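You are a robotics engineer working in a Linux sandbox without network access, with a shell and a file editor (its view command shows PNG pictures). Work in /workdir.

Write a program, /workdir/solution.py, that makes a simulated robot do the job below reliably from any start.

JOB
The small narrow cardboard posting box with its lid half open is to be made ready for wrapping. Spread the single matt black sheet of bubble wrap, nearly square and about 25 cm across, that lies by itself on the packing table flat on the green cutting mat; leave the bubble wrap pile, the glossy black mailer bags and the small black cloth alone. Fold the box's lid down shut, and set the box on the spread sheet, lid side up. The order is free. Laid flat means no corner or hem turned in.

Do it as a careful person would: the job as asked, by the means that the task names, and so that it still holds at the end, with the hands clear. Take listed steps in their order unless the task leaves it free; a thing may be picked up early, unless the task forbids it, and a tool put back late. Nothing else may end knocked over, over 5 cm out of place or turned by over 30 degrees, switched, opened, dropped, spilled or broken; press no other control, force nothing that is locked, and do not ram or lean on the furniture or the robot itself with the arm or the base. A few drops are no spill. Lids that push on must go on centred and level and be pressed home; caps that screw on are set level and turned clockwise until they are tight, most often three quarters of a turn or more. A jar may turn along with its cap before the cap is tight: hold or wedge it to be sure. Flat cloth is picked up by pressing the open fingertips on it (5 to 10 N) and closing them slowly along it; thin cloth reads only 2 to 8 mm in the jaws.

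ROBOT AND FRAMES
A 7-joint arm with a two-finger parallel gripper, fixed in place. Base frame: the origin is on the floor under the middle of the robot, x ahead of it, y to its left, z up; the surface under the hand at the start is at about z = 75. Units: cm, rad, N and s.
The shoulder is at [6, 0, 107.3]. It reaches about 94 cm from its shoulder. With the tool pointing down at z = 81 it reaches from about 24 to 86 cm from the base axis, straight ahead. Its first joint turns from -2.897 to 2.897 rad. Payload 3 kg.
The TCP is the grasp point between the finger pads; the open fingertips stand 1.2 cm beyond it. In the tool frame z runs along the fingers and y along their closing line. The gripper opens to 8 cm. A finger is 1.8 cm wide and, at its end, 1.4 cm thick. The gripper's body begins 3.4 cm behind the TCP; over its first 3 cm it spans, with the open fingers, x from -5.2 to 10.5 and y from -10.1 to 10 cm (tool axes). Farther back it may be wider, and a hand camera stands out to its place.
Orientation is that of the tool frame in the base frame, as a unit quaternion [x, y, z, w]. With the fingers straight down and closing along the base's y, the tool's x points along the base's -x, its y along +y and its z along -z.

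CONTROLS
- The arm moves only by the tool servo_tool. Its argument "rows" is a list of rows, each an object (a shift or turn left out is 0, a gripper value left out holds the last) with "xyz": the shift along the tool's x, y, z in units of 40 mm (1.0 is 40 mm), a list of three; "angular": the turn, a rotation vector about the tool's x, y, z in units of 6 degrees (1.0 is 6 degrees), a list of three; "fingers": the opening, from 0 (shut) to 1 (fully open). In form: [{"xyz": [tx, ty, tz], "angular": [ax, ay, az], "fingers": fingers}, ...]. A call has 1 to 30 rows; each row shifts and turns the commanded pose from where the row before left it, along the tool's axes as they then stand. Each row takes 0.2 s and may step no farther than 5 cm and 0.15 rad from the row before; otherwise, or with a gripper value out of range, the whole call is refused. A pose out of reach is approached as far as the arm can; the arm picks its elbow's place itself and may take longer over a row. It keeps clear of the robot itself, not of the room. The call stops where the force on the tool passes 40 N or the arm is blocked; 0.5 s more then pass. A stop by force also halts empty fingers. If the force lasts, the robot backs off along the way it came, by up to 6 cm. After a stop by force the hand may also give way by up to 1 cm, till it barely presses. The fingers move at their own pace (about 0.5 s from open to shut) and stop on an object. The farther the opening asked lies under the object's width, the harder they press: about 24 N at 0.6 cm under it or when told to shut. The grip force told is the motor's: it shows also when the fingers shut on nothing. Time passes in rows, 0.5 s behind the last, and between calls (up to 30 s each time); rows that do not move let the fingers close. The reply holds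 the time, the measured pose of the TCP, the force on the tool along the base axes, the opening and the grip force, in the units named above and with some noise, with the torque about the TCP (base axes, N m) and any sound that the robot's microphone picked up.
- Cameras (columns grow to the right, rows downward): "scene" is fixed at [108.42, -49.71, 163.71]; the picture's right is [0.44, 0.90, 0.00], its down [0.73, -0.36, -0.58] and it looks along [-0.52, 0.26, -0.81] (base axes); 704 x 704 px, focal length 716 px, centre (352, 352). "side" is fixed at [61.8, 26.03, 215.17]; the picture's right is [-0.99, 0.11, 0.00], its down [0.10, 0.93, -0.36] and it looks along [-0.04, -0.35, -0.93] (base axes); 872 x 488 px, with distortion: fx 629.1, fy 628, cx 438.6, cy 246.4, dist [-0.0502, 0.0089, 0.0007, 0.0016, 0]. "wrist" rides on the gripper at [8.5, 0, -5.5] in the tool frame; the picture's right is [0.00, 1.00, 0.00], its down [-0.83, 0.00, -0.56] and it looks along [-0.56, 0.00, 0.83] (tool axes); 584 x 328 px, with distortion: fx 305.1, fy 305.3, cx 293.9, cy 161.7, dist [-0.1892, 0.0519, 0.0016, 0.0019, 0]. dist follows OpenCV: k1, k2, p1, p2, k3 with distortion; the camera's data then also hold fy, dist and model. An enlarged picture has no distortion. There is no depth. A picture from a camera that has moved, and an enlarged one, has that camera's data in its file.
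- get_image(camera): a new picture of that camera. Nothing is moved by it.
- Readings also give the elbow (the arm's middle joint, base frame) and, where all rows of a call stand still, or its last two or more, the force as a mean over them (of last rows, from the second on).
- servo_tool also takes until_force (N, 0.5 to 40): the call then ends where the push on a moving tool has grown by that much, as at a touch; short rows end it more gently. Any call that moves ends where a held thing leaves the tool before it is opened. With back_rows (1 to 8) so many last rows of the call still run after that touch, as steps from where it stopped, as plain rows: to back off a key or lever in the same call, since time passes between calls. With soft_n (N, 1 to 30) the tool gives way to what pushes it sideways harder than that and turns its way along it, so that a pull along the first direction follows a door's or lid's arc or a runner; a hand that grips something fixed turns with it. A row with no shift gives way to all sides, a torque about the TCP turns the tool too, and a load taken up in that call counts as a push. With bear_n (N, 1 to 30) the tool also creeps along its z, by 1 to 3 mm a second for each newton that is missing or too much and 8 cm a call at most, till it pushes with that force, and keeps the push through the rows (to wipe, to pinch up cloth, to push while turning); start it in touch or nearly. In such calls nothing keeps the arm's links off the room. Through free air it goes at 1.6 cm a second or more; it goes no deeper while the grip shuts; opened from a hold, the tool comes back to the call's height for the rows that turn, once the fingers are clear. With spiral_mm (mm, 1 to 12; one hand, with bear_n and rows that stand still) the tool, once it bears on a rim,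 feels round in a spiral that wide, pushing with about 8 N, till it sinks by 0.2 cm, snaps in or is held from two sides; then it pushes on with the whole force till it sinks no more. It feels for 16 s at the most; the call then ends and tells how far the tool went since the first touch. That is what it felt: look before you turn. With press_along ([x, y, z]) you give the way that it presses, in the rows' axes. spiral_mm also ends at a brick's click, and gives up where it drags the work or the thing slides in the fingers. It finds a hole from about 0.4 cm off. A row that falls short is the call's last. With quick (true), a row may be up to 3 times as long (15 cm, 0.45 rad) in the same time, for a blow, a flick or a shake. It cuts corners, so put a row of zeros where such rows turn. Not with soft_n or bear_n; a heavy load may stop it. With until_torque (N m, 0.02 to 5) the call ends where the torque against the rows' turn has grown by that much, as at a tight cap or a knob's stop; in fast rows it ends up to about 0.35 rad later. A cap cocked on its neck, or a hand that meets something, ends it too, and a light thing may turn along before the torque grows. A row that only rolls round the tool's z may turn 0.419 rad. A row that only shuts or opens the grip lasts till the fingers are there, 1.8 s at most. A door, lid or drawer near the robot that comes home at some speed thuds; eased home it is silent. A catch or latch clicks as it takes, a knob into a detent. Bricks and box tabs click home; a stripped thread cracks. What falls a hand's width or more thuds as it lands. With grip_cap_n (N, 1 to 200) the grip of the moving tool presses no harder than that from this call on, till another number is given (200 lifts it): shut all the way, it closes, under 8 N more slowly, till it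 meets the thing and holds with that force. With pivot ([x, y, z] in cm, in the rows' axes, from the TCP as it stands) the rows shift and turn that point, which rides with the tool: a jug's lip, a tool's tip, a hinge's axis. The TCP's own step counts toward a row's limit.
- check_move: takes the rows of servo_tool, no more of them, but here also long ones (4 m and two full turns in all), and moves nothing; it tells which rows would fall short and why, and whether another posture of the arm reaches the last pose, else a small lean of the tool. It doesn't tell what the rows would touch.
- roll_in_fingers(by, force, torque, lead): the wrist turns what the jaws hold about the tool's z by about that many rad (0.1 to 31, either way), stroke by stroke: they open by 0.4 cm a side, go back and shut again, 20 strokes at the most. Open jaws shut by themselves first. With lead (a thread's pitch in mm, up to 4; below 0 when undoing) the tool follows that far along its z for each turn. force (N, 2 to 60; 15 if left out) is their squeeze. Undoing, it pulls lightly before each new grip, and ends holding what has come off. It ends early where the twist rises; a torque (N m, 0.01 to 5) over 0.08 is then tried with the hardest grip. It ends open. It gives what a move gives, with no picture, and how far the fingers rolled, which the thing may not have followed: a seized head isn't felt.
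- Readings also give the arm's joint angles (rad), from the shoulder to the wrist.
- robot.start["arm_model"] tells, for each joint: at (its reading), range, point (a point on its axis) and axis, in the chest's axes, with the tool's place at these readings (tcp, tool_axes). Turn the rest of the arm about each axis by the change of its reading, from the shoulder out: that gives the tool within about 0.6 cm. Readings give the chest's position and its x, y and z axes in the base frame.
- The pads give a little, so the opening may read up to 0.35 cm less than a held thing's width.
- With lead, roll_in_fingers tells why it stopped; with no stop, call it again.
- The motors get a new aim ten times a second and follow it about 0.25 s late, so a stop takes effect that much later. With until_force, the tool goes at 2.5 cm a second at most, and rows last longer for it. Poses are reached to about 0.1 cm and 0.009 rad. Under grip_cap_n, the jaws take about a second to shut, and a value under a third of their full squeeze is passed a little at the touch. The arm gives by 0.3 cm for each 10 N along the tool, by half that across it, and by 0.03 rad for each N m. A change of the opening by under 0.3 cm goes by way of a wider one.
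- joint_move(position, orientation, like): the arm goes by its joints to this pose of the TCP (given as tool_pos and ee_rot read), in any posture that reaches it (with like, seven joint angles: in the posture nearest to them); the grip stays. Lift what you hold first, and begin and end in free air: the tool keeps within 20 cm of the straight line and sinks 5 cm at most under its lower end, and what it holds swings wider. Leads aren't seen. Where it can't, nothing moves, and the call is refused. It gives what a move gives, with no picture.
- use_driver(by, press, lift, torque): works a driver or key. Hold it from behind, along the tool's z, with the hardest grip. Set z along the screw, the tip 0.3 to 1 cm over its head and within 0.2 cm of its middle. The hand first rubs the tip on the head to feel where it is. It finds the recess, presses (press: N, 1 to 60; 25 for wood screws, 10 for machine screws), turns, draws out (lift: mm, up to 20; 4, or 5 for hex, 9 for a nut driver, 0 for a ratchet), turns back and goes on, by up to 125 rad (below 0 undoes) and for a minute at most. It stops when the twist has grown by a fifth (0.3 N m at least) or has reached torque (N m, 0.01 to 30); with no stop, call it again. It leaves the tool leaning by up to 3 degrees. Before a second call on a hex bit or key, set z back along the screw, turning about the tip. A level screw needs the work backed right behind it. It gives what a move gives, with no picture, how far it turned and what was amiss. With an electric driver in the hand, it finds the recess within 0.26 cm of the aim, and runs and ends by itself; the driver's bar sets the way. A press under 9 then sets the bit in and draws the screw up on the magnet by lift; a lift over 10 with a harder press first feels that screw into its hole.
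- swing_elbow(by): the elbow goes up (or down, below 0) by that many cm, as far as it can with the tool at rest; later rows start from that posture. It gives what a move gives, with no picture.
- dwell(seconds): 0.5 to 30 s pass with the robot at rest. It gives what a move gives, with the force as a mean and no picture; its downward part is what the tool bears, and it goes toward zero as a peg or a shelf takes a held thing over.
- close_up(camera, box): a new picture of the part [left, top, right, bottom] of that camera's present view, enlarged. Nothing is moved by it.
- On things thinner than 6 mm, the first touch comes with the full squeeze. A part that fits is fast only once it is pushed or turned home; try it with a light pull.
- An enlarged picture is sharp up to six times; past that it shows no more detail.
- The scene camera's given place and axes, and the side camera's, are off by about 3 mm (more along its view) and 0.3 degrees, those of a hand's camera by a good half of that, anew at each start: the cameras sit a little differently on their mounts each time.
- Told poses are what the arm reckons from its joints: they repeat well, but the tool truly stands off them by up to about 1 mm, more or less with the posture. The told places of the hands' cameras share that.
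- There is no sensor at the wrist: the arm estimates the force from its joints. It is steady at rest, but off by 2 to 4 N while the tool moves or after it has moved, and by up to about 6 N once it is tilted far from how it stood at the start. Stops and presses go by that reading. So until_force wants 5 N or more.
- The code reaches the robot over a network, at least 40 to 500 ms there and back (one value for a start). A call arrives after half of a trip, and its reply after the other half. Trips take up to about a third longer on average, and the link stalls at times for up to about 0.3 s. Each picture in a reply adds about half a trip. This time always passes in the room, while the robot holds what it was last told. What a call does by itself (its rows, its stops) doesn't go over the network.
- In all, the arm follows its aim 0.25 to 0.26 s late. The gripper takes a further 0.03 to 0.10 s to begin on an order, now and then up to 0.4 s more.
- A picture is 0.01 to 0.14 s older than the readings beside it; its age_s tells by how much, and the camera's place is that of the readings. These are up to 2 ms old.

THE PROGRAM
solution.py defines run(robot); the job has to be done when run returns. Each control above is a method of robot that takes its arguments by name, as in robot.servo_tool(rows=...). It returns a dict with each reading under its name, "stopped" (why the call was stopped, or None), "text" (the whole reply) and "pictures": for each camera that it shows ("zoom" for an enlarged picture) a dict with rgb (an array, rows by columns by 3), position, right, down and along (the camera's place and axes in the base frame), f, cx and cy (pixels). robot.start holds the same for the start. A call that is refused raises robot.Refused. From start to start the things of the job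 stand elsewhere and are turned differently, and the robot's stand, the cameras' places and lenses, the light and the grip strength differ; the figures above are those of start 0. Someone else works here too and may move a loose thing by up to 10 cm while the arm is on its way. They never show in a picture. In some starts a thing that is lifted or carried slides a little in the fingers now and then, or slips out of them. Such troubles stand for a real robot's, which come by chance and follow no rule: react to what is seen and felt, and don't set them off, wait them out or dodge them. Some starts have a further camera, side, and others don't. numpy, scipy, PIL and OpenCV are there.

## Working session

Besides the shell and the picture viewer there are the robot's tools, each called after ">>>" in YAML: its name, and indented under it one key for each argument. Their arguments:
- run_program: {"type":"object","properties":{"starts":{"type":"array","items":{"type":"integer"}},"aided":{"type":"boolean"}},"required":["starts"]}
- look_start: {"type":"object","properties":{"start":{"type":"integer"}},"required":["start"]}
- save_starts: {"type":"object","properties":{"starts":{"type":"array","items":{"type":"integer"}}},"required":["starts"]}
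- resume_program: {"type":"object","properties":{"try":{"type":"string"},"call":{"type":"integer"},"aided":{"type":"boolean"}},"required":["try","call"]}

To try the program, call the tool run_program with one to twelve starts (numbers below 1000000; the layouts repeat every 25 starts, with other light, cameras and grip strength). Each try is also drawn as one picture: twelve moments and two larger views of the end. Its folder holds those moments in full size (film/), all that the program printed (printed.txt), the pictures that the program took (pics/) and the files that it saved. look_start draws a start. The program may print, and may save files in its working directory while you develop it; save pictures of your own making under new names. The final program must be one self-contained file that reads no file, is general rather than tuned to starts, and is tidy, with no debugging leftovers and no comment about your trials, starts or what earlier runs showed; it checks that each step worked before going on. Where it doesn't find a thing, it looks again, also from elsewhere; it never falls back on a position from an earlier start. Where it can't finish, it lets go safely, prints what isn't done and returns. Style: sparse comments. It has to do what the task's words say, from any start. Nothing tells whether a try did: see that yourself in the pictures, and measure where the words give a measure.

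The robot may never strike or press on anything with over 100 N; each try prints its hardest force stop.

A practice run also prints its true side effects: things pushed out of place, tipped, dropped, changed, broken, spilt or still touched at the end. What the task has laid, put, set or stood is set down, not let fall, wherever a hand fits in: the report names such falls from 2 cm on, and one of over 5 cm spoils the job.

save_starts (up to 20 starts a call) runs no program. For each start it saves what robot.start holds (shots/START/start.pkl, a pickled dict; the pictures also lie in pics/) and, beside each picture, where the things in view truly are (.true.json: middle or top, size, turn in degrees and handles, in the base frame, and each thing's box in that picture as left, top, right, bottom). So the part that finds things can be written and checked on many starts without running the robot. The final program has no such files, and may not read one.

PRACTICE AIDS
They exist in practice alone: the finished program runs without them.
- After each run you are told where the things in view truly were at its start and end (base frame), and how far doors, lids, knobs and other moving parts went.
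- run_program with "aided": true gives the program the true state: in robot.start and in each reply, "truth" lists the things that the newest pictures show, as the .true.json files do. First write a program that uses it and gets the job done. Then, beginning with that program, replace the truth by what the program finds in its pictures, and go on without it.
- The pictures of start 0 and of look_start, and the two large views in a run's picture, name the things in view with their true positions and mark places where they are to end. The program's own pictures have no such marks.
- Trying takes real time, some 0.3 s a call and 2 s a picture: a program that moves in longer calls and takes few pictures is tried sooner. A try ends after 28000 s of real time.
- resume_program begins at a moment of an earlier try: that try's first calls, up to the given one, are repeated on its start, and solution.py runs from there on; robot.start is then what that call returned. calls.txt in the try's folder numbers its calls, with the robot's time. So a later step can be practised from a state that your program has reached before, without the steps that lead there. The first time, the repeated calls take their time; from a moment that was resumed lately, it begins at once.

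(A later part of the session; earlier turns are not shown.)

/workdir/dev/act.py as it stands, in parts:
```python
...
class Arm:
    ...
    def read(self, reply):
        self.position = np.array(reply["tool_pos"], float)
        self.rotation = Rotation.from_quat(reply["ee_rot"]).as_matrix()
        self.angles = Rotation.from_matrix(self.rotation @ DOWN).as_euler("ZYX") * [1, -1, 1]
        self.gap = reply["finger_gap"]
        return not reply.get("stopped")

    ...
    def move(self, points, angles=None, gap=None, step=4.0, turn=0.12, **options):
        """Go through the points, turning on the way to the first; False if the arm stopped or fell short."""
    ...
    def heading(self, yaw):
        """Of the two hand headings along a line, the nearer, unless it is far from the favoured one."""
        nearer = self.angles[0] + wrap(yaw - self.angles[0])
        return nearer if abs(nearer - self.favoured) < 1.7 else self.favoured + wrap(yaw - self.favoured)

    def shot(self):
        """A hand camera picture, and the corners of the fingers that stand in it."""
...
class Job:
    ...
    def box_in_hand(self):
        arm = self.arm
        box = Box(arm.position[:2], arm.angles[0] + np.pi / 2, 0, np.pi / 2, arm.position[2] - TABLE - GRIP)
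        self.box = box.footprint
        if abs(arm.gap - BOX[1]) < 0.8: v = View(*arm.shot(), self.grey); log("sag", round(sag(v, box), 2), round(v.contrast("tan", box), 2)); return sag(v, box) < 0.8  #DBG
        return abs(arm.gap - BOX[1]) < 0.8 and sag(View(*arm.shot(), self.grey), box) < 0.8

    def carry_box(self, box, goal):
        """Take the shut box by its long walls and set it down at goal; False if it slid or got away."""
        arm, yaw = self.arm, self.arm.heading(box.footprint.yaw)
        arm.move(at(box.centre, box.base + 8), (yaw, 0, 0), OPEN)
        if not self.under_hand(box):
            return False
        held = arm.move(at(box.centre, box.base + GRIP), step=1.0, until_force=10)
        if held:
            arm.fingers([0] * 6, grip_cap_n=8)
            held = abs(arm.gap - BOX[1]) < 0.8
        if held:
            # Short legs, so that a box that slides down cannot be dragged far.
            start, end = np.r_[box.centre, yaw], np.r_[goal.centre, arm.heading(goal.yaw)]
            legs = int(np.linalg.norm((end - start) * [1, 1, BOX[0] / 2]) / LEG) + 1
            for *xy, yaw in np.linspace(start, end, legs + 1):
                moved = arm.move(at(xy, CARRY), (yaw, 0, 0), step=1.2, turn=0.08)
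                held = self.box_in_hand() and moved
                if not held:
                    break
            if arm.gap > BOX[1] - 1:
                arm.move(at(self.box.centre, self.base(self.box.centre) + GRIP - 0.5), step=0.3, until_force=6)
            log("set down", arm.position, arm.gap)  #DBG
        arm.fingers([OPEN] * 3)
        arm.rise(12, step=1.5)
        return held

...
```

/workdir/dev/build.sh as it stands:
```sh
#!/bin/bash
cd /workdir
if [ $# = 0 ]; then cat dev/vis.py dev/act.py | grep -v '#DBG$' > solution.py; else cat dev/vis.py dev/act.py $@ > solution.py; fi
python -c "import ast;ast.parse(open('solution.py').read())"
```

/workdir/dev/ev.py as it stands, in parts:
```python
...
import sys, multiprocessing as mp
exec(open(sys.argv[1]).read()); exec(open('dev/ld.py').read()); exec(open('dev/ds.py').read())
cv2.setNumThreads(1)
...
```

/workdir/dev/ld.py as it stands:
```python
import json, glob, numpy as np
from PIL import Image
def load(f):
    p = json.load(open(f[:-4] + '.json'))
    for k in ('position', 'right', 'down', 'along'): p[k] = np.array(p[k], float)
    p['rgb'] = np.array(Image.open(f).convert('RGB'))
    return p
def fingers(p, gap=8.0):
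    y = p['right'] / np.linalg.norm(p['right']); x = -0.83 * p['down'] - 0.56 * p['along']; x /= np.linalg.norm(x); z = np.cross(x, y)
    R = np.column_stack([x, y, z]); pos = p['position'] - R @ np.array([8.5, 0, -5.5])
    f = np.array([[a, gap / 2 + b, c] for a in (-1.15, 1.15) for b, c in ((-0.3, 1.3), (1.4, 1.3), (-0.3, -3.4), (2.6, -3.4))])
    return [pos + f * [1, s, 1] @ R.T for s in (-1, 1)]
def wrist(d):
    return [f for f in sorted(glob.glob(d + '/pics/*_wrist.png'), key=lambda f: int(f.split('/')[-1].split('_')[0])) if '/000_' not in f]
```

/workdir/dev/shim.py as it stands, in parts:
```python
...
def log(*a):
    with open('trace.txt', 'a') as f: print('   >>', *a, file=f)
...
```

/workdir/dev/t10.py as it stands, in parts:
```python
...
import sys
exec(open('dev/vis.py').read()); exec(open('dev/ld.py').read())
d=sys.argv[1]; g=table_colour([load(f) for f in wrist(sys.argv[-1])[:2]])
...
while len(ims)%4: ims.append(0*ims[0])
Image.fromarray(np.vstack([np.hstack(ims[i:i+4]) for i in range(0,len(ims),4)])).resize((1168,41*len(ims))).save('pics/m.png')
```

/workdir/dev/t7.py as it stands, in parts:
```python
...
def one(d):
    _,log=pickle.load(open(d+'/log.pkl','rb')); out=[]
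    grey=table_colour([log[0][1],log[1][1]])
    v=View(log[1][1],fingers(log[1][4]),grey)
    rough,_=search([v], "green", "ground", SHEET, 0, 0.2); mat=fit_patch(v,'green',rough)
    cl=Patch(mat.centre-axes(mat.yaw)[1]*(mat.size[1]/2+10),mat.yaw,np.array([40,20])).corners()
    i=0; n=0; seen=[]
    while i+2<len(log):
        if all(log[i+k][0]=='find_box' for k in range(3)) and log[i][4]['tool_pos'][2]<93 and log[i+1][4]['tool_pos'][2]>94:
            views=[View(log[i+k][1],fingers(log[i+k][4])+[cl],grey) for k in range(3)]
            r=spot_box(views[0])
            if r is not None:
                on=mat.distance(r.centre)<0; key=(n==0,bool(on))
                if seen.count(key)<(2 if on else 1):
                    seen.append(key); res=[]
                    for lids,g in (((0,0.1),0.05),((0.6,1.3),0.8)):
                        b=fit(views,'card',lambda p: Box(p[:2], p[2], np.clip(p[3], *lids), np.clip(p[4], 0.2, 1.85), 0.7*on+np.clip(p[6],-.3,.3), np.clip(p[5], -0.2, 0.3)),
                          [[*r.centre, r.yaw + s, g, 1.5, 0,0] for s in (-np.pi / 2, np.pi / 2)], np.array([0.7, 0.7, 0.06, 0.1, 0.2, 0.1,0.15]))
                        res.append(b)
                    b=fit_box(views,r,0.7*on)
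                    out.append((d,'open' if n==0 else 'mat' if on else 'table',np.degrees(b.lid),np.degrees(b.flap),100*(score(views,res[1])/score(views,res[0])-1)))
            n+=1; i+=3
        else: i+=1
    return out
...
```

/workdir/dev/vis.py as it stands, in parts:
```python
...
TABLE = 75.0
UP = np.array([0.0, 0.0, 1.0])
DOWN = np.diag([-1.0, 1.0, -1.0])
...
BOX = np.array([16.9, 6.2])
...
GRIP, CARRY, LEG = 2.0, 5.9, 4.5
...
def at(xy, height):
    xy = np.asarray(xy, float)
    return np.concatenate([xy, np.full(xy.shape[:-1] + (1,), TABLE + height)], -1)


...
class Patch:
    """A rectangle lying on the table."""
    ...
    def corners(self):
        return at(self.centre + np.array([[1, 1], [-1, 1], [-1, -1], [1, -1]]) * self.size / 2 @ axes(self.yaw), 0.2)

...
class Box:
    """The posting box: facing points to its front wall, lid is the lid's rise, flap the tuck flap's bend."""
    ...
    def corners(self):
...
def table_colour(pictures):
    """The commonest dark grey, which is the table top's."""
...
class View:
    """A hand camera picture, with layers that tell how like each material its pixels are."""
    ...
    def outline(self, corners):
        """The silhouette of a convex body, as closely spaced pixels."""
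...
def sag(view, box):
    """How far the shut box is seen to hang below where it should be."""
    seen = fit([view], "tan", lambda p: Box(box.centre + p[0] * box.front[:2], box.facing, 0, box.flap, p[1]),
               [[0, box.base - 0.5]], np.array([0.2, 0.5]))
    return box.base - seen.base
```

>>> run_program:
  starts: [38,122,171,194,70,73]
  aided: true

```text
start 38: the program ran to its end; ended at 243 s after 135 calls; force stops 0; side effects: none; picture: runs/038_start38/film.png
truly, at the start (base frame, cm): bubble wrap sheet middle [41.0, 16.0, 75.2], its own corners [[53.7, 27.0, 75.2], [28.7, 27.5, 75.2], [28.3, 5.0, 75.2], [53.3, 4.5, 75.2]], 100% lying open; cutting mat top [77.0, -17.0, 75.2], turned -180.0 degrees; posting box lid middle [67.9, 3.2, 80.7], turned to 45.6 degrees (shut 90.0, open 0.0); posting box middle [67.0, 3.1, 75.1], turned -171.0 degrees; lid ear middle [65.6, 10.9, 79.4], turned to 90.0 degrees (shut 0.0, open 90.0); corner tab middle [64.3, 10.9, 76.9], turned to 90.0 degrees (shut 0.0, open 90.0); box near end wall middle [65.7, 11.4, 76.6], turned to 90.0 degrees (shut 0.0, open 90.0); tuck flap middle [65.1, 2.8, 81.7], turned to 90.0 degrees (shut 0.0, open 105.0); box front wall middle [64.1, 2.6, 76.8], turned to 90.0 degrees (shut 0.0, open 90.0)
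truly, at the end (base frame, cm): bubble wrap sheet middle [75.7, -17.0, 75.4], its own corners [[88.1, -5.7, 75.4], [63.1, -5.9, 75.4], [63.3, -28.4, 75.4], [88.3, -28.2, 75.4]], 100% lying open; cutting mat top [77.0, -17.0, 75.2], turned -180.0 degrees; posting box lid middle [75.6, -17.2, 79.3], turned to 90.0 degrees (shut 90.0, open 0.0); posting box middle [75.5, -17.2, 75.7], turned -179.0 degrees; tuck flap middle [73.1, -17.3, 78.0], turned to 104.9 degrees (shut 0.0, open 105.0); box front wall middle [72.5, -17.3, 77.4], turned to 90.0 degrees (shut 0.0, open 90.0); box back wall middle [78.4, -17.2, 77.6], turned to 90.0 degrees (shut 0.0, open 90.0); box far end wall middle [75.6, -25.6, 77.2], turned to 90.0 degrees (shut 0.0, open 90.0); cutting mat middle [73.5, -20.9, 75.1], turned -180.0 degrees; grey rectangular glasses middle [73.1, -31.8, 76.8], turned -180.0 degrees; right stock box flap middle [64.1, -41.7, 84.1], turned to -3.0 degrees (shut 90.0, open 0.0); right temple arm middle [73.7, -32.3, 76.3], turned to 87.7 degrees (shut 88.0, open 0.0); left temple arm middle [72.7, -32.3, 75.7], turned to 85.0 degrees (shut 85.0, open 0.0); narrow black sunglasses middle [73.1, -36.0, 76.8], turned -180.0 degrees; brown rectangular glasses middle [55.8, -31.8, 76.8], turned -180.0 degrees; third stock box flap middle [80.4, -42.1, 83.6], turned to 2.0 degrees (shut 90.0, open 0.0)
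truly, parts that move: posting box lid turns from 90 (shut) to 0 (open) degrees: 45.6 at the start, 45.6 to 90 on the way, 90 at the end; lid ear turns from 0 (shut) to 90 (open) degrees: 90 at the start, 90 to 90 on the way, 90 at the end; corner tab turns from 0 (shut) to 90 (open) degrees: 90 at the start, 90 to 90 on the way, 90 at the end; box near end wall turns from 0 (shut) to 90 (open) degrees: 90 at the start, 90 to 90 on the way, 90 at the end; tuck flap turns from 0 (shut) to 105 (open) degrees: 90 at the start, 90 to 105 on the way, 104.9 at the end; box front wall turns from 0 (shut) to 90 (open) degrees: 90 at the start, 90 to 90 on the way, 90 at the end; lid ear turns from 0 (shut) to 90 (open) degrees: 90 at the start, 90 to 90 on the way, 90 at the end; corner tab turns from 0 (shut) to 90 (open) degrees: 90 at the start, 90 to 90 on the way, 90 at the end

start 122: the program ran to its end; ended at 168 s after 102 calls; force stops 0; side effects: none; picture: runs/038_start122/film.png
truly, at the start (base frame, cm): bubble wrap sheet middle [41.0, 11.0, 75.2], its own corners [[53.7, 22.0, 75.2], [28.7, 22.5, 75.2], [28.3, 0.0, 75.2], [53.3, -0.5, 75.2]], 100% lying open; cutting mat top [77.0, -22.0, 75.2], turned 180.0 degrees; posting box lid middle [61.5, -1.9, 80.7], turned to 45.6 degrees (shut 90.0, open 0.0); posting box middle [62.0, -2.7, 75.1], turned -54.0 degrees; tuck flap middle [63.2, -4.3, 81.7], turned to 90.0 degrees (shut 0.0, open 105.0); lid ear middle [55.7, -7.4, 79.4], turned to 90.0 degrees (shut 0.0, open 90.0); corner tab middle [54.6, -6.4, 76.9], turned to 90.0 degrees (shut 0.0, open 90.0); corner tab middle [56.2, -8.6, 76.9], turned to 90.0 degrees (shut 0.0, open 90.0); box near end wall middle [55.2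, -7.6, 76.6], turned to 90.0 degrees (shut 0.0, open 90.0); box back wall middle [60.3, -0.3, 76.9], turned to 90.0 degrees (shut 0.0, open 90.0); lid ear middle [68.5, 1.9, 79.4], turned to 90.0 degrees (shut 0.0, open 90.0); box front wall middle [63.7, -5.1, 76.8], turned to 90.0 degrees (shut 0.0, open 90.0); corner tab middle [67.8, 3.2, 76.9], turned to 90.0 degrees (shut 0.0, open 90.0); corner tab middle [69.4, 1.0, 76.9], turned to 90.0 degrees (shut 0.0, open 90.0); box far end wall middle [68.8, 2.2, 76.6], turned to 90.0 degrees (shut 0.0, open 90.0); clear plastic bag middle [51.3, -21.1, 75.3], its own corners [[54.8, -10.5, 75.5], [45.7, -11.4, 75.1], [47.8, -32.3, 75.1], [57.0, -31.4, 75.5]], 100% lying open
truly, at the end (base frame, cm): bubble wrap sheet middle [75.1, -22.3, 75.4], its own corners [[87.2, -10.6, 75.4], [62.3, -11.5, 75.4], [63.1, -33.9, 75.4], [88.0, -33.1, 75.4]], 100% lying open; cutting mat top [77.0, -22.0, 75.2], turned 180.0 degrees; posting box lid middle [75.3, -22.4, 79.3], turned to 90.0 degrees (shut 90.0, open 0.0); posting box middle [75.2, -22.4, 75.7], turned -179.0 degrees; tuck flap middle [72.8, -22.4, 78.0], turned to 105.0 degrees (shut 0.0, open 105.0); box front wall middle [72.2, -22.4, 77.4], turned to 90.0 degrees (shut 0.0, open 90.0); box back wall middle [78.1, -22.3, 77.5], turned to 90.0 degrees (shut 0.0, open 90.0); lid ear middle [75.3, -14.4, 77.6], turned to 90.0 degrees (shut 0.0, open 90.0); box near end wall middle [75.0, -14.0, 77.2], turned to 90.0 degrees (shut 0.0, open 90.0); box far end wall middle [75.3, -30.8, 77.2], turned to 90.0 degrees (shut 0.0, open 90.0); cutting mat middle [73.5, -25.9, 75.1], turned 180.0 degrees; grey rectangular glasses middle [73.1, -36.8, 76.8], turned -180.0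 degrees; right stock box flap middle [64.0, -46.7, 84.1], turned to -3.0 degrees (shut 90.0, open 0.0); right temple arm middle [73.7, -37.3, 76.3], turned to 87.7 degrees (shut 88.0, open 0.0); left temple arm middle [72.7, -37.3, 75.7], turned to 85.0 degrees (shut 85.0, open 0.0); narrow black sunglasses middle [73.1, -41.0, 76.8], turned -180.0 degrees
truly, parts that move: posting box lid turns from 90 (shut) to 0 (open) degrees: 45.6 at the start, 45.6 to 90 on the way, 90 at the end; tuck flap turns from 0 (shut) to 105 (open) degrees: 90 at the start, 90 to 105 on the way, 105 at the end; lid ear turns from 0 (shut) to 90 (open) degrees: 90 at the start, 90 to 90 on the way, 90 at the end; corner tab turns from 0 (shut) to 90 (open) degrees: 90 at the start, 90 to 90 on the way, 90 at the end; corner tab turns from 0 (shut) to 90 (open) degrees: 90 at the start, 90 to 90 on the way, 90 at the end; box near end wall turns from 0 (shut) to 90 (open) degrees: 90 at the start, 90 to 90 on the way, 90 at the end; box back wall turns from 0 (shut) to 90 (open) degrees: 90 at the start, 76.5 to 90 on the way, 90 at the end; lid ear turns from 0 (shut) to 90 (open) degrees: 90 at the start, 90 to 90 on the way, 90 at the end

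start 171: the program ran to its end; ended at 192 s after 100 calls; force stops 0; side effects: none; picture: runs/038_start171/film.png
truly, at the start (base frame, cm): bubble wrap sheet middle [41.0, 6.0, 75.2], its own corners [[53.7, 17.0, 75.2], [28.7, 17.5, 75.2], [28.3, -5.0, 75.2], [53.3, -5.5, 75.2]], 100% lying open; cutting mat top [77.0, -27.0, 75.2], turned -180.0 degrees; posting box lid middle [67.8, -6.0, 80.7], turned to 45.6 degrees (shut 90.0, open 0.0); posting box middle [66.9, -5.9, 75.1], turned 175.0 degrees; tuck flap middle [64.9, -5.8, 81.7], turned to 90.0 degrees (shut 0.0, open 105.0); lid ear middle [67.4, 2.0, 79.4], turned to 90.0 degrees (shut 0.0, open 90.0); box near end wall middle [67.6, 2.4, 76.6], turned to 90.0 degrees (shut 0.0, open 90.0); box front wall middle [63.9, -5.7, 76.8], turned to 90.0 degrees (shut 0.0, open 90.0)
truly, at the end (base frame, cm): bubble wrap sheet middle [75.6, -26.7, 75.4], its own corners [[88.0, -15.3, 75.4], [63.0, -15.6, 75.4], [63.3, -38.1, 75.4], [88.2, -37.8, 75.4]], 100% lying open; cutting mat top [77.0, -27.0, 75.2], turned 180.0 degrees; posting box lid middle [75.7, -27.1, 79.3], turned to 90.0 degrees (shut 90.0, open 0.0); posting box middle [75.6, -27.1, 75.7], turned -179.0 degrees; tuck flap middle [73.3, -27.1, 78.0], turned to 104.9 degrees (shut 0.0, open 105.0); box front wall middle [72.7, -27.1, 77.4], turned to 90.0 degrees (shut 0.0, open 90.0); box back wall middle [78.6, -27.0, 77.5], turned to 90.0 degrees (shut 0.0, open 90.0); box far end wall middle [75.7, -35.5, 77.2], turned to 90.0 degrees (shut 0.0, open 90.0); cutting mat middle [73.5, -30.9, 75.1], turned 180.0 degrees; grey rectangular glasses middle [73.1, -41.8, 76.8], turned -180.0 degrees; right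 stock box flap middle [64.1, -51.7, 84.1], turned to -3.0 degrees (shut 90.0, open 0.0); right temple arm middle [73.7, -42.3, 76.3], turned to 87.7 degrees (shut 88.0, open 0.0); left temple arm middle [72.7, -42.3, 75.7], turned to 85.0 degrees (shut 85.0, open 0.0); narrow black sunglasses middle [73.1, -46.0, 76.8], turned -180.0 degrees; brown rectangular glasses middle [55.8, -41.8, 76.8], turned -180.0 degrees; third stock box flap middle [80.4, -52.1, 83.6], turned to 2.0 degrees (shut 90.0, open 0.0)
truly, parts that move: posting box lid turns from 90 (shut) to 0 (open) degrees: 45.6 at the start, 45.6 to 90 on the way, 90 at the end; tuck flap turns from 0 (shut) to 105 (open) degrees: 90 at the start, 90 to 105 on the way, 104.9 at the end; lid ear turns from 0 (shut) to 90 (open) degrees: 90 at the start, 90 to 90 on the way, 90 at the end; box near end wall turns from 0 (shut) to 90 (open) degrees: 90 at the start, 90 to 90 on the way, 90 at the end; box front wall turns from 0 (shut) to 90 (open) degrees: 90 at the start, 0 to 90 on the way, 90 at the end; box back wall turns from 0 (shut) to 90 (open) degrees: 90 at the start, 72 to 90 on the way, 90 at the end; corner tab turns from 0 (shut) to 90 (open) degrees: 90 at the start, 90 to 90 on the way, 90 at the end; box far end wall turns from 0 (shut) to 90 (open) degrees: 90 at the start, 90 to 90 on the way, 90 at the end

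start 194: the program ran to its end; ended at 169 s after 98 calls; force stops 0; side effects: none; picture: runs/038_start194/film.png
truly, at the start (base frame, cm): bubble wrap sheet middle [41.0, 11.0, 75.2], its own corners [[53.7, 22.0, 75.2], [28.7, 22.5, 75.2], [28.3, 0.0, 75.2], [53.3, -0.5, 75.2]], 100% lying open; cutting mat top [77.0, -22.0, 75.2], turned -180.0 degrees; posting box lid middle [72.1, -0.3, 80.7], turned to 45.6 degrees (shut 90.0, open 0.0); posting box middle [71.2, -0.7, 75.1], turned -151.0 degrees; tuck flap middle [69.5, -1.7, 81.7], turned to 90.0 degrees (shut 0.0, open 105.0); lid ear middle [67.3, 6.2, 79.4], turned to 90.0 degrees (shut 0.0, open 90.0); corner tab middle [66.1, 5.8, 76.9], turned to 90.0 degrees (shut 0.0, open 90.0); box near end wall middle [67.2, 6.6, 76.6], turned to 90.0 degrees (shut 0.0, open 90.0); corner tab middle [68.5, 7.1, 76.9], turned to 90.0 degrees (shut 0.0, open 90.0); box front wall middle [68.7, -2.1, 76.8], turned to 90.0 degrees (shut 0.0, open 90.0); box back wall middle [73.8, 0.7, 76.9], turned to 90.0 degrees (shut 0.0, open 90.0); lid ear middle [75.0, -7.7, 79.4], turned to 90.0 degrees (shut 0.0, open 90.0); corner tab middle [74.0, -8.5, 76.9], turned to 90.0 degrees (shut 0.0, open 90.0); box far end wall middle [75.3, -8.1, 76.6], turned to 90.0 degrees (shut 0.0, open 90.0); corner tab middle [76.4, -7.2, 76.9], turned to 90.0 degrees (shut 0.0, open 90.0); clear plastic bag middle [51.3, -21.1, 75.3], its own corners [[54.8, -10.5, 75.5], [45.7, -11.4, 75.1], [47.8, -32.3, 75.1], [57.0, -31.4, 75.5]], 100% lying open
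truly, at the end (base frame, cm): bubble wrap sheet middle [75.2, -21.9, 75.4], its own corners [[87.3, -10.3, 75.4], [62.3, -11.1, 75.4], [63.0, -33.5, 75.4], [88.0, -32.8, 75.4]], 100% lying open; cutting mat top [77.0, -22.0, 75.2], turned 180.0 degrees; posting box lid middle [75.6, -21.9, 79.3], turned to 90.0 degrees (shut 90.0, open 0.0); posting box middle [75.5, -21.9, 75.7], turned -178.0 degrees; tuck flap middle [73.1, -22.0, 78.1], turned to 104.8 degrees (shut 0.0, open 105.0); box front wall middle [72.5, -22.0, 77.5], turned to 90.0 degrees (shut 0.0, open 90.0); box back wall middle [78.4, -21.8, 77.5], turned to 90.0 degrees (shut 0.0, open 90.0); box far end wall middle [75.7, -30.3, 77.2], turned to 90.0 degrees (shut 0.0, open 90.0); cutting mat middle [73.5, -25.9, 75.1], turned 180.0 degrees; grey rectangular glasses middle [73.1, -36.8, 76.8], turned -180.0 degrees; right stock box flap middle [64.1, -46.7, 84.1], turned to -3.0 degrees (shut 90.0, open 0.0); right temple arm middle [73.7, -37.3, 76.3], turned to 87.7 degrees (shut 88.0, open 0.0); left temple arm middle [72.7, -37.3, 75.7], turned to 85.0 degrees (shut 85.0, open 0.0); narrow black sunglasses middle [73.1, -41.0, 76.8], turned -180.0 degrees; brown rectangular glasses middle [55.8, -36.8, 76.8], turned -180.0 degrees; third stock box flap middle [80.4, -47.1, 83.6], turned to 2.0 degrees (shut 90.0, open 0.0)
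truly, parts that move: posting box lid turns from 90 (shut) to 0 (open) degrees: 45.6 at the start, 45.6 to 90 on the way, 90 at the end; tuck flap turns from 0 (shut) to 105 (open) degrees: 90 at the start, 90 to 105 on the way, 104.8 at the end; lid ear turns from 0 (shut) to 90 (open) degrees: 90 at the start, 90 to 90 on the way, 90 at the end; corner tab turns from 0 (shut) to 90 (open) degrees: 90 at the start, 90 to 90 on the way, 90 at the end; box near end wall turns from 0 (shut) to 90 (open) degrees: 90 at the start, 0 to 90 on the way, 90 at the end; corner tab turns from 0 (shut) to 90 (open) degrees: 90 at the start, 90 to 90 on the way, 90 at the end; box front wall turns from 0 (shut) to 90 (open) degrees: 90 at the start, 90 to 90 on the way, 90 at the end; box back wall turns from 0 (shut) to 90 (open) degrees: 90 at the start, 74.2 to 90 on the way, 90 at the end

start 70: the program ran to its end; ended at 192 s after 110 calls; force stops 0; side effects: none; picture: runs/038_start70/film.png
truly, at the start (base frame, cm): bubble wrap sheet middle [41.0, 11.0, 75.2], its own corners [[53.7, 22.0, 75.2], [28.7, 22.5, 75.2], [28.3, 0.0, 75.2], [53.3, -0.5, 75.2]], 100% lying open; cutting mat top [77.0, -22.0, 75.2], turned -180.0 degrees; posting box lid middle [64.8, 1.6, 80.7], turned to 45.6 degrees (shut 90.0, open 0.0); posting box middle [63.9, 1.7, 75.1], turned 178.0 degrees; clear plastic bag middle [48.2, -25.0, 76.1], its own corners [[47.5, -13.9, 76.1], [39.5, -18.2, 76.5], [49.1, -36.7, 76.1], [57.2, -32.5, 76.2]], 100% lying open; black mailer bag middle [29.7, -21.0, 77.0], its own corners [[39.4, -6.8, 77.0], [25.2, -4.4, 77.1], [19.8, -35.9, 77.0], [34.1, -38.4, 77.1]], 100% lying open; black mailer pile middle [35.5,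 -21.0, 75.8], turned 173.0 degrees; black mailer bag middle [29.7, -20.6, 76.7], its own corners [[38.8, -6.0, 76.7], [24.4, -4.3, 76.7], [20.6, -36.0, 76.7], [35.0, -37.8, 76.8]], 100% lying open; clear plastic bag middle [48.5, -21.3, 75.8], its own corners [[50.9, -10.3, 75.9], [42.0, -12.3, 76.2], [46.2, -32.7, 75.3], [55.2, -30.9, 75.9]], 100% lying open; clear plastic bag middle [48.7, -21.5, 75.5], its own corners [[49.2, -10.4, 75.4], [40.8, -13.8, 76.4], [48.2, -33.2, 75.3], [56.8, -30.0, 75.9]], 100% lying open; clear plastic bag middle [51.3, -21.1, 75.3], its own corners [[54.8, -10.5, 75.5], [45.7, -11.4, 75.1], [47.8, -32.3, 75.1], [57.0, -31.4, 75.5]], 100% lying open; brown rectangular glasses middle [55.8, -36.8, 76.8], turned -180.0 degrees; right temple arm middle [56.4, -37.3, 76.3], turned to 87.7 degrees (shut 88.0, open 0.0); left temple arm middle [55.4, -37.3, 75.7], turned to 85.0 degrees (shut 85.0, open 0.0); pink square glasses middle [55.8, -41.5, 76.8], turned -180.0 degrees; right temple arm middle [56.4, -42.3, 76.2], turned to 87.7 degrees (shut 88.0, open 0.0)
truly, at the end (base frame, cm): bubble wrap sheet middle [75.9, -21.7, 75.4], its own corners [[88.3, -10.3, 75.4], [63.3, -10.6, 75.4], [63.9, -32.9, 75.4], [88.6, -32.8, 75.4]], 100% lying open; cutting mat top [77.0, -22.0, 75.2], turned -180.0 degrees; posting box lid middle [76.0, -22.1, 79.3], turned to 90.0 degrees (shut 90.0, open 0.0); tuck flap middle [73.5, -22.2, 78.0], turned to 104.9 degrees (shut 0.0, open 105.0); box front wall middle [73.0, -22.2, 77.4], turned to 90.0 degrees (shut 0.0, open 90.0); box back wall middle [78.9, -22.1, 77.5], turned to 90.0 degrees (shut 0.0, open 90.0); corner tab middle [74.5, -14.0, 77.5], turned to 90.0 degrees (shut 0.0, open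 90.0); corner tab middle [77.2, -14.0, 77.5], turned to 90.0 degrees (shut 0.0, open 90.0); box near end wall middle [75.8, -13.7, 77.2], turned to 90.0 degrees (shut 0.0, open 90.0); box far end wall middle [76.0, -30.5, 77.2], turned to 90.0 degrees (shut 0.0, open 90.0); cutting mat middle [73.5, -25.9, 75.1], turned -180.0 degrees; grey rectangular glasses middle [73.1, -36.8, 76.8], turned -180.0 degrees; right stock box flap middle [64.0, -46.7, 84.1], turned to -3.0 degrees (shut 90.0, open 0.0); right temple arm middle [73.7, -37.3, 76.3], turned to 87.7 degrees (shut 88.0, open 0.0); left temple arm middle [72.7, -37.3, 75.7], turned to 85.0 degrees (shut 85.0, open 0.0); narrow black sunglasses middle [73.1, -41.0, 76.8], turned -180.0 degrees
truly, parts that move: posting box lid turns from 90 (shut) to 0 (open) degrees: 45.6 at the start, 45.6 to 90 on the way, 90 at the end; right temple arm turns from 88 (shut) to 0 (open) degrees: 87.7 at the start, 87.7 to 87.7 on the way, 87.7 at the end; left temple arm turns from 85 (shut) to 0 (open) degrees: 85 at the start, 85 to 85 on the way, 85 at the end; right temple arm turns from 88 (shut) to 0 (open) degrees: 87.7 at the start, 87.7 to 87.7 on the way, 87.7 at the end; tuck flap turns from 0 (shut) to 105 (open) degrees: 90 at the start, 90 to 105 on the way, 104.9 at the end; lid ear turns from 0 (shut) to 90 (open) degrees: 90 at the start, 90 to 90 on the way, 90 at the end; box front wall turns from 0 (shut) to 90 (open) degrees: 90 at the start, 0 to 90 on the way, 90 at the end; corner tab turns from 0 (shut) to 90 (open) degrees: 90 at the start, 90 to 90 on the way, 90 at the end

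start 73: the program ran to its end; ended at 187 s after 108 calls; force stops 0; side effects: none; picture: runs/038_start73/film.png
truly, at the start (base frame, cm): bubble wrap sheet middle [41.0, 16.0, 75.2], its own corners [[53.7, 27.0, 75.2], [28.7, 27.5, 75.2], [28.3, 5.0, 75.2], [53.3, 4.5, 75.2]], 100% lying open; cutting mat top [77.0, -17.0, 75.2], turned -180.0 degrees; posting box lid middle [68.3, 8.0, 80.7], turned to 45.6 degrees (shut 90.0, open 0.0); posting box middle [68.0, 7.1, 75.1], turned -111.0 degrees; black mailer bag middle [29.7, -16.0, 77.0], its own corners [[39.4, -1.8, 77.0], [25.2, 0.6, 77.1], [19.8, -30.9, 77.0], [34.1, -33.4, 77.1]], 100% lying open; black mailer bag middle [29.7, -15.6, 76.7], its own corners [[38.8, -1.0, 76.7], [24.4, 0.7, 76.7], [20.6, -31.0, 76.7], [35.0, -32.8, 76.8]], 100% lying open; black mailer pile middle [35.5, -16.0, 75.8], turned 173.0 degrees; bubble wrap pile middle [26.2, -45.7, 75.1], turned 180.0 degrees; clear plastic bag middle [48.2, -20.0, 76.1], its own corners [[47.5, -8.9, 76.1], [39.5, -13.2, 76.5], [49.1, -31.7, 76.1], [57.2, -27.5, 76.2]], 100% lying open; clear plastic bag middle [48.5, -16.3, 75.8], its own corners [[50.9, -5.3, 75.9], [42.0, -7.3, 76.2], [46.2, -27.7, 75.3], [55.2, -25.9, 75.9]], 100% lying open; clear plastic bag middle [48.7, -16.5, 75.5], its own corners [[49.2, -5.4, 75.4], [40.8, -8.8, 76.4], [48.2, -28.2, 75.3], [56.8, -25.0, 75.9]], 100% lying open; clear plastic bag middle [51.3, -16.1, 75.3], its own corners [[54.8, -5.5, 75.5], [45.7, -6.4, 75.1], [47.8, -27.3, 75.1], [57.0, -26.4, 75.5]], 100% lying open; brown rectangular glasses middle [55.8, -31.8, 76.8], turned -180.0 degrees; left temple arm middle [55.4, -32.3, 75.7], turned to 85.0 degrees (shut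 85.0, open 0.0); pink square glasses middle [55.8, -36.5, 76.8], turned -180.0 degrees; right temple arm middle [56.4, -32.3, 76.3], turned to 87.7 degrees (shut 88.0, open 0.0)
truly, at the end (base frame, cm): bubble wrap sheet middle [76.4, -16.6, 75.4], its own corners [[89.1, -5.6, 75.4], [64.1, -5.1, 75.4], [63.7, -27.6, 75.4], [88.7, -28.0, 75.4]], 100% lying open; cutting mat top [77.0, -17.0, 75.2], turned 180.0 degrees; posting box lid middle [75.5, -17.0, 79.3], turned to 90.0 degrees (shut 90.0, open 0.0); posting box middle [75.5, -17.0, 75.7], turned -180.0 degrees; tuck flap middle [73.1, -17.0, 78.0], turned to 104.6 degrees (shut 0.0, open 105.0); box front wall middle [72.5, -17.0, 77.4], turned to 90.0 degrees (shut 0.0, open 90.0); box back wall middle [78.4, -17.0, 77.6], turned to 90.0 degrees (shut 0.0, open 90.0); lid ear middle [75.7, -9.1, 77.7], turned to 90.0 degrees (shut 0.0, open 90.0); box near end wall middle [75.4, -8.6, 77.2], turned to 90.0 degrees (shut 0.0, open 90.0); box far end wall middle [75.5, -25.4, 77.3], turned to 90.0 degrees (shut 0.0, open 90.0); cutting mat middle [73.5, -20.9, 75.1], turned 180.0 degrees; grey rectangular glasses middle [73.1, -31.8, 76.8], turned -180.0 degrees; right stock box flap middle [64.1, -41.7, 84.1], turned to -3.0 degrees (shut 90.0, open 0.0); right temple arm middle [73.7, -32.3, 76.3], turned to 87.7 degrees (shut 88.0, open 0.0); left temple arm middle [72.7, -32.3, 75.7], turned to 85.0 degrees (shut 85.0, open 0.0); narrow black sunglasses middle [73.1, -36.0, 76.8], turned -180.0 degrees
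truly, parts that move: posting box lid turns from 90 (shut) to 0 (open) degrees: 45.6 at the start, 45.6 to 90 on the way, 90 at the end; left temple arm turns from 85 (shut) to 0 (open) degrees: 85 at the start, 85 to 85 on the way, 85 at the end; right temple arm turns from 88 (shut) to 0 (open) degrees: 87.7 at the start, 87.7 to 87.7 on the way, 87.7 at the end; lid ear turns from 0 (shut) to 90 (open) degrees: 90 at the start, 90 to 90 on the way, 90 at the end; corner tab turns from 0 (shut) to 90 (open) degrees: 90 at the start, 90 to 90 on the way, 90 at the end; box near end wall turns from 0 (shut) to 90 (open) degrees: 90 at the start, 90 to 90 on the way, 90 at the end; corner tab turns from 0 (shut) to 90 (open) degrees: 90 at the start, 90 to 90 on the way, 90 at the end; tuck flap turns from 0 (shut) to 105 (open) degrees: 90 at the start, 90 to 105 on the way, 104.6 at the end
```

```bash
cd /workdir && for s in 38 122 171 194 70 73; do echo $s $(grep ">> sag" runs/038_start$s/trace.txt | awk '{printf "%s ", $3}') "|" $(grep "set down" runs/038_start$s/trace.txt | awk '{printf "%s/%s ", $(NF-1), $NF}'); done
dev/build.sh && cp solution.py dev/final_b.py && awk 'length>120' solution.py; grep -n "log(\|DBG" solution.py; python -m pyflakes solution.py 2>&1 | head; diff dev/final_a.py solution.py
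```

```text
38 0.14 0.08 0.09 0.07 0.05 0.1 0.08 0.08 | 80.88]/4.26 77.54]/6.1
122 0.0 0.03 0.09 0.09 0.08 0.07 0.04 0.01 | 77.56]/6.1
171 0.45 0.46 0.43 0.49 0.5 0.42 0.5 | ]/6.09
194 0.03 0.16 0.09 0.09 0.08 0.07 | 77.58]/6.09
70 0.08 0.06 0.08 0.08 0.09 0.03 0.05 0.14 | 77.65]/6.08
73 0.59 0.59 0.6 0.63 0.59 0.59 0.63 | 77.53]/6.11
99:    return green, np.log(red / green), np.log(blue / green)
python3.13: No module named pyflakes
20a21,22
> GRIP, CARRY, LEG = 2.0, 5.9, 4.5
> MOST_SHOTS = 150
116a119,120
>         # Highlights lose their colour.
>         pale = above(level, 170, 50)
118c122,123
<         tan = above(red - blue, 0.22, 0.12) * above(-red, -0.3, 0.08) * above(red, 0.02, 0.06)
---
>         tan = above(red - blue, 0.22 - 0.15 * pale, 0.12) * above(red, 0.02 - 0.12 * pale, 0.06)
>         tan *= above(-red, -0.3, 0.08)
124c129,130
<         sheet = dark * above(blue - red, 0.045, 0.09)
---
>         # The sheet is faintly greener than the table, in warm light and in cool.
>         sheet = dark * above(cv2.GaussianBlur(-red - 0.8 * blue, (0, 0), 2), 0.025, 0.045)
127c133
<         self.layers = {"card": card, "green": green, "dark": dark, "sheet": sheet, "table": table,
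---
>         self.layers = {"tan": tan, "card": card, "green": green, "dark": dark, "sheet": sheet, "table": table,
256a263,269
> def sag(view, box):
>     """How far the shut box is seen to hang below where it should be."""
>     seen = fit([view], "tan", lambda p: Box(box.centre + p[0] * box.front[:2], box.facing, 0, box.flap, p[1]),
>                [[0, box.base - 0.5]], np.array([0.2, 0.5]))
>     return box.base - seen.base
> 
> 
269c282
<         self.favoured = 0.0
---
>         self.favoured, self.shots = 0.0, 0
312a326,328
>         self.shots += 1
>         if self.shots > MOST_SHOTS:
>             raise Unfinished("the work makes no headway")
331c347
<         self.grey = self.overview = self.mat = self.clutter = self.target = self.box = self.sheet = None
---
>         self.grey = self.overview = self.mat = self.clutter = self.target = self.box = self.sheet = self.alarm = None
401a418,424
>     def under_hand(self, box):
>         """Whether the box is still below the hand; an alarm that has proved false there is not heeded again."""
>         if self.still_there(box, View(*self.arm.shot(), self.grey), 1.0):
>             return True
>         earlier, self.alarm = self.alarm, box.footprint
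>         return earlier is not None and earlier.near(self.alarm, 0.5, 0.05)
> 
419c442
<         if not self.still_there(box, View(*arm.shot(), self.grey), 1.0):
---
>         if not self.under_hand(box):
465a489,494
>     def box_in_hand(self):
>         arm = self.arm
>         box = Box(arm.position[:2], arm.angles[0] + np.pi / 2, 0, np.pi / 2, arm.position[2] - TABLE - GRIP)
>         self.box = box.footprint
>         return abs(arm.gap - BOX[1]) < 0.8 and sag(View(*arm.shot(), self.grey), box) < 0.8
> 
467c496
<         """Take the shut box by its long walls and set it down at goal; False if it got away."""
---
>         """Take the shut box by its long walls and set it down at goal; False if it slid or got away."""
470c499
<         if not self.still_there(box, View(*arm.shot(), self.grey), 1.0):
---
>         if not self.under_hand(box):
472c501
<         held = arm.move(at(box.centre, box.base + 2), step=1.0, until_force=10)
---
>         held = arm.move(at(box.centre, box.base + GRIP), step=1.0, until_force=10)
477,484c506,515
<             width = arm.gap
<             if arm.move(at(box.centre, box.base + 4.5), step=1.0):
<                 way = [at((box.centre + goal.centre) / 2, 5.5), at(goal.centre, 5.9)]
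<                 arm.move(way, (arm.heading(goal.yaw), 0, 0), step=1.5, turn=0.08)
<             self.box = Patch(arm.position[:2], arm.angles[0], BOX)
<             if arm.gap > width - 1:
<                 arm.move(at(self.box.centre, self.base(self.box.centre) + 1.5), step=0.3, until_force=6)
<             held = abs(arm.gap - width) < 0.3
---
>             # Short legs, so that a box that slides down cannot be dragged far.
>             start, end = np.r_[box.centre, yaw], np.r_[goal.centre, arm.heading(goal.yaw)]
>             legs = int(np.linalg.norm((end - start) * [1, 1, BOX[0] / 2]) / LEG) + 1
>             for *xy, yaw in np.linspace(start, end, legs + 1):
>                 moved = arm.move(at(xy, CARRY), (yaw, 0, 0), step=1.2, turn=0.08)
>                 held = self.box_in_hand() and moved
>                 if not held:
>                     break
>             if arm.gap > BOX[1] - 1:
>                 arm.move(at(self.box.centre, self.base(self.box.centre) + GRIP - 0.5), step=0.3, until_force=6)
555,556c586,587
<         """Pinch up the sheet's middle, carry it over, and let it open out on the mat."""
<         arm, sheet, spot = self.arm, self.sheet, self.pinch_spot()
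---
>         """Pinch up the sheet's middle, carry it over, and let it open out on the mat; False if it got away."""
>         arm, sheet, spot, laid = self.arm, self.sheet, self.pinch_spot(), False
571a603
>                 laid = arm.gap > PINCHED
574a607
>         return laid
586c619
<         slack, lifts = 1, 0
---
>         slack, lifts, laid = 1, 0, True
588c621
<             settled = self.find_sheet() or lifts > 3
---
>             settled = (self.find_sheet() and laid) or lifts > 3
599c632
<                 self.carry_sheet()
---
>                 laid = self.carry_sheet()
```

```bash
cd /workdir && cat > dev/t11.py <<'E'
import sys, pickle
exec(open('dev/vis.py').read()); exec(open('dev/ld.py').read())
ims=[]
for d in sys.argv[1:]:
    L=pickle.load(open(d+'/log.pkl','rb'))[1]; g=table_colour([l[1] for l in L[:2]])
    H=[l for l in L if l[0]=='box_in_hand']
    for tag,p,truth,acc,st in (H[0],H[-1]):
        for k in ('position','right','down','along'): p[k]=np.array(p[k],float)
        R=Rotation.from_quat(st['ee_rot']).as_matrix(); yaw=Rotation.from_matrix(R@DOWN).as_euler('ZYX')[0]; pos=np.array(st['tool_pos'])
        v=View(p,fingers(p,6.1),g); b=Box(pos[:2],yaw+np.pi/2,0,np.pi/2,pos[2]-TABLE-GRIP)
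        lid=[t for t in truth if t['name']=='posting box lid'][0]
        print(d[-8:],pos,'sag %.2f'%sag(v,b),lid['centre'],lid['axis'])
        im=p['rgb'].copy(); cv2.polylines(im,[v.outline(b.corners()).astype(np.int32)],True,(255,0,0),1)
        ims+=[im,np.repeat((v.layers['tan']*255).astype(np.uint8)[...,None],3,2)]
Image.fromarray(np.vstack([np.hstack(ims[i:i+4]) for i in range(0,len(ims),4)])).resize((1168,41*len(ims))).save('pics/m.png')
E
python dev/t11.py runs/038_start73 runs/038_start171
```

```text
_start73 [67.63  6.7  80.84] sag 0.59 [67.9, 6.8, 82.5] [0.94, -0.35, 0.0]
_start73 [ 75.44 -16.82  80.95] sag 0.61 [75.6, -17.0, 82.6] [0.01, -1.0, 0.0]
start171 [65.68 -5.95 80.92] sag 0.44 [65.8, -5.8, 82.6] [-0.05, -1.0, 0.0]
start171 [ 75.53 -27.21  80.93] sag 0.50 [75.7, -27.0, 82.6] [0.01, -1.0, 0.01]
```

View /workdir/pics/m.png

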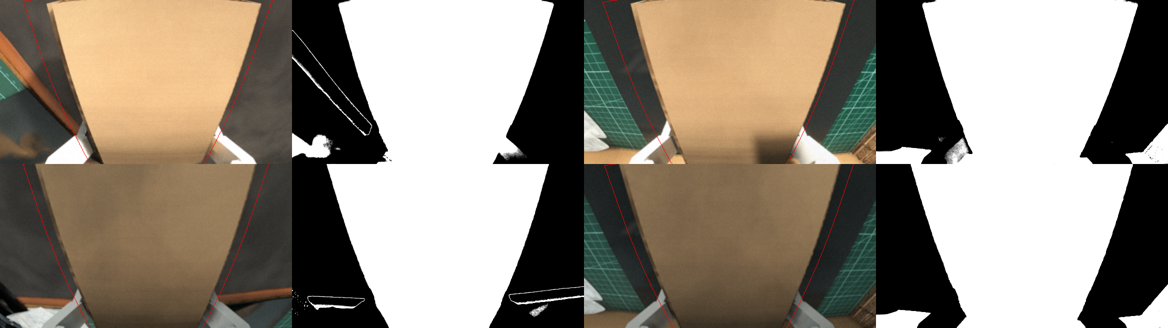

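```bash
cd /workdir && python - <<'E'
s=open('dev/act.py').read()
old=s[s.index('    def box_in_hand(self):'):s.index('    def carry_box(self')]
s=s.replace(old,'''    def box_sag(self):
        arm = self.arm
        box = Box(arm.position[:2], arm.angles[0] + np.pi / 2, 0, np.pi / 2, arm.position[2] - TABLE - GRIP)
        value = sag(View(*arm.shot(), self.grey), box); log("sag", round(value, 2)); return value  #DBG
        return sag(View(*arm.shot(), self.grey), box)

''')
old=s[s.index('            # Short legs, so'):s.index('            if arm.gap > BOX[1] - 1:')]
s=s.replace(old,'''            gripped = self.box_sag()
            # Short legs, so that a box that slides down cannot be dragged far.
            start, end = np.r_[box.centre, yaw], np.r_[goal.centre, arm.heading(goal.yaw)]
            legs = int(np.linalg.norm((end - start) * [1, 1, BOX[0] / 2]) / LEG) + 1
            for *xy, yaw in np.linspace(start, end, legs + 1):
                held = (arm.move(at(xy, CARRY), (yaw, 0, 0), step=1.2, turn=0.08)
                        and arm.gap > BOX[1] - 1 and self.box_sag() < gripped + 1)
                if not held:
                    break
            self.box = Patch(arm.position[:2], arm.angles[0], BOX)
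''')
open('dev/act.py','w').write(s)
E
cat > dev/fault_grip.py <<'E'

_sag = Job.box_sag
_count = [0]
def faulty(self):
    value = _sag(self); _count[0] += 1
    if _count[0] == 1:
        arm = self.arm; log('FAULT re-grip 2 cm higher')
        arm.fingers([7] * 3); arm.move(arm.position + 2 * UP); arm.fingers([0] * 6, grip_cap_n=8)
    return value
Job.box_sag = faulty
E
dev/build.sh dev/shim.py dev/fault_grip.py
```

```text
(no output)
```

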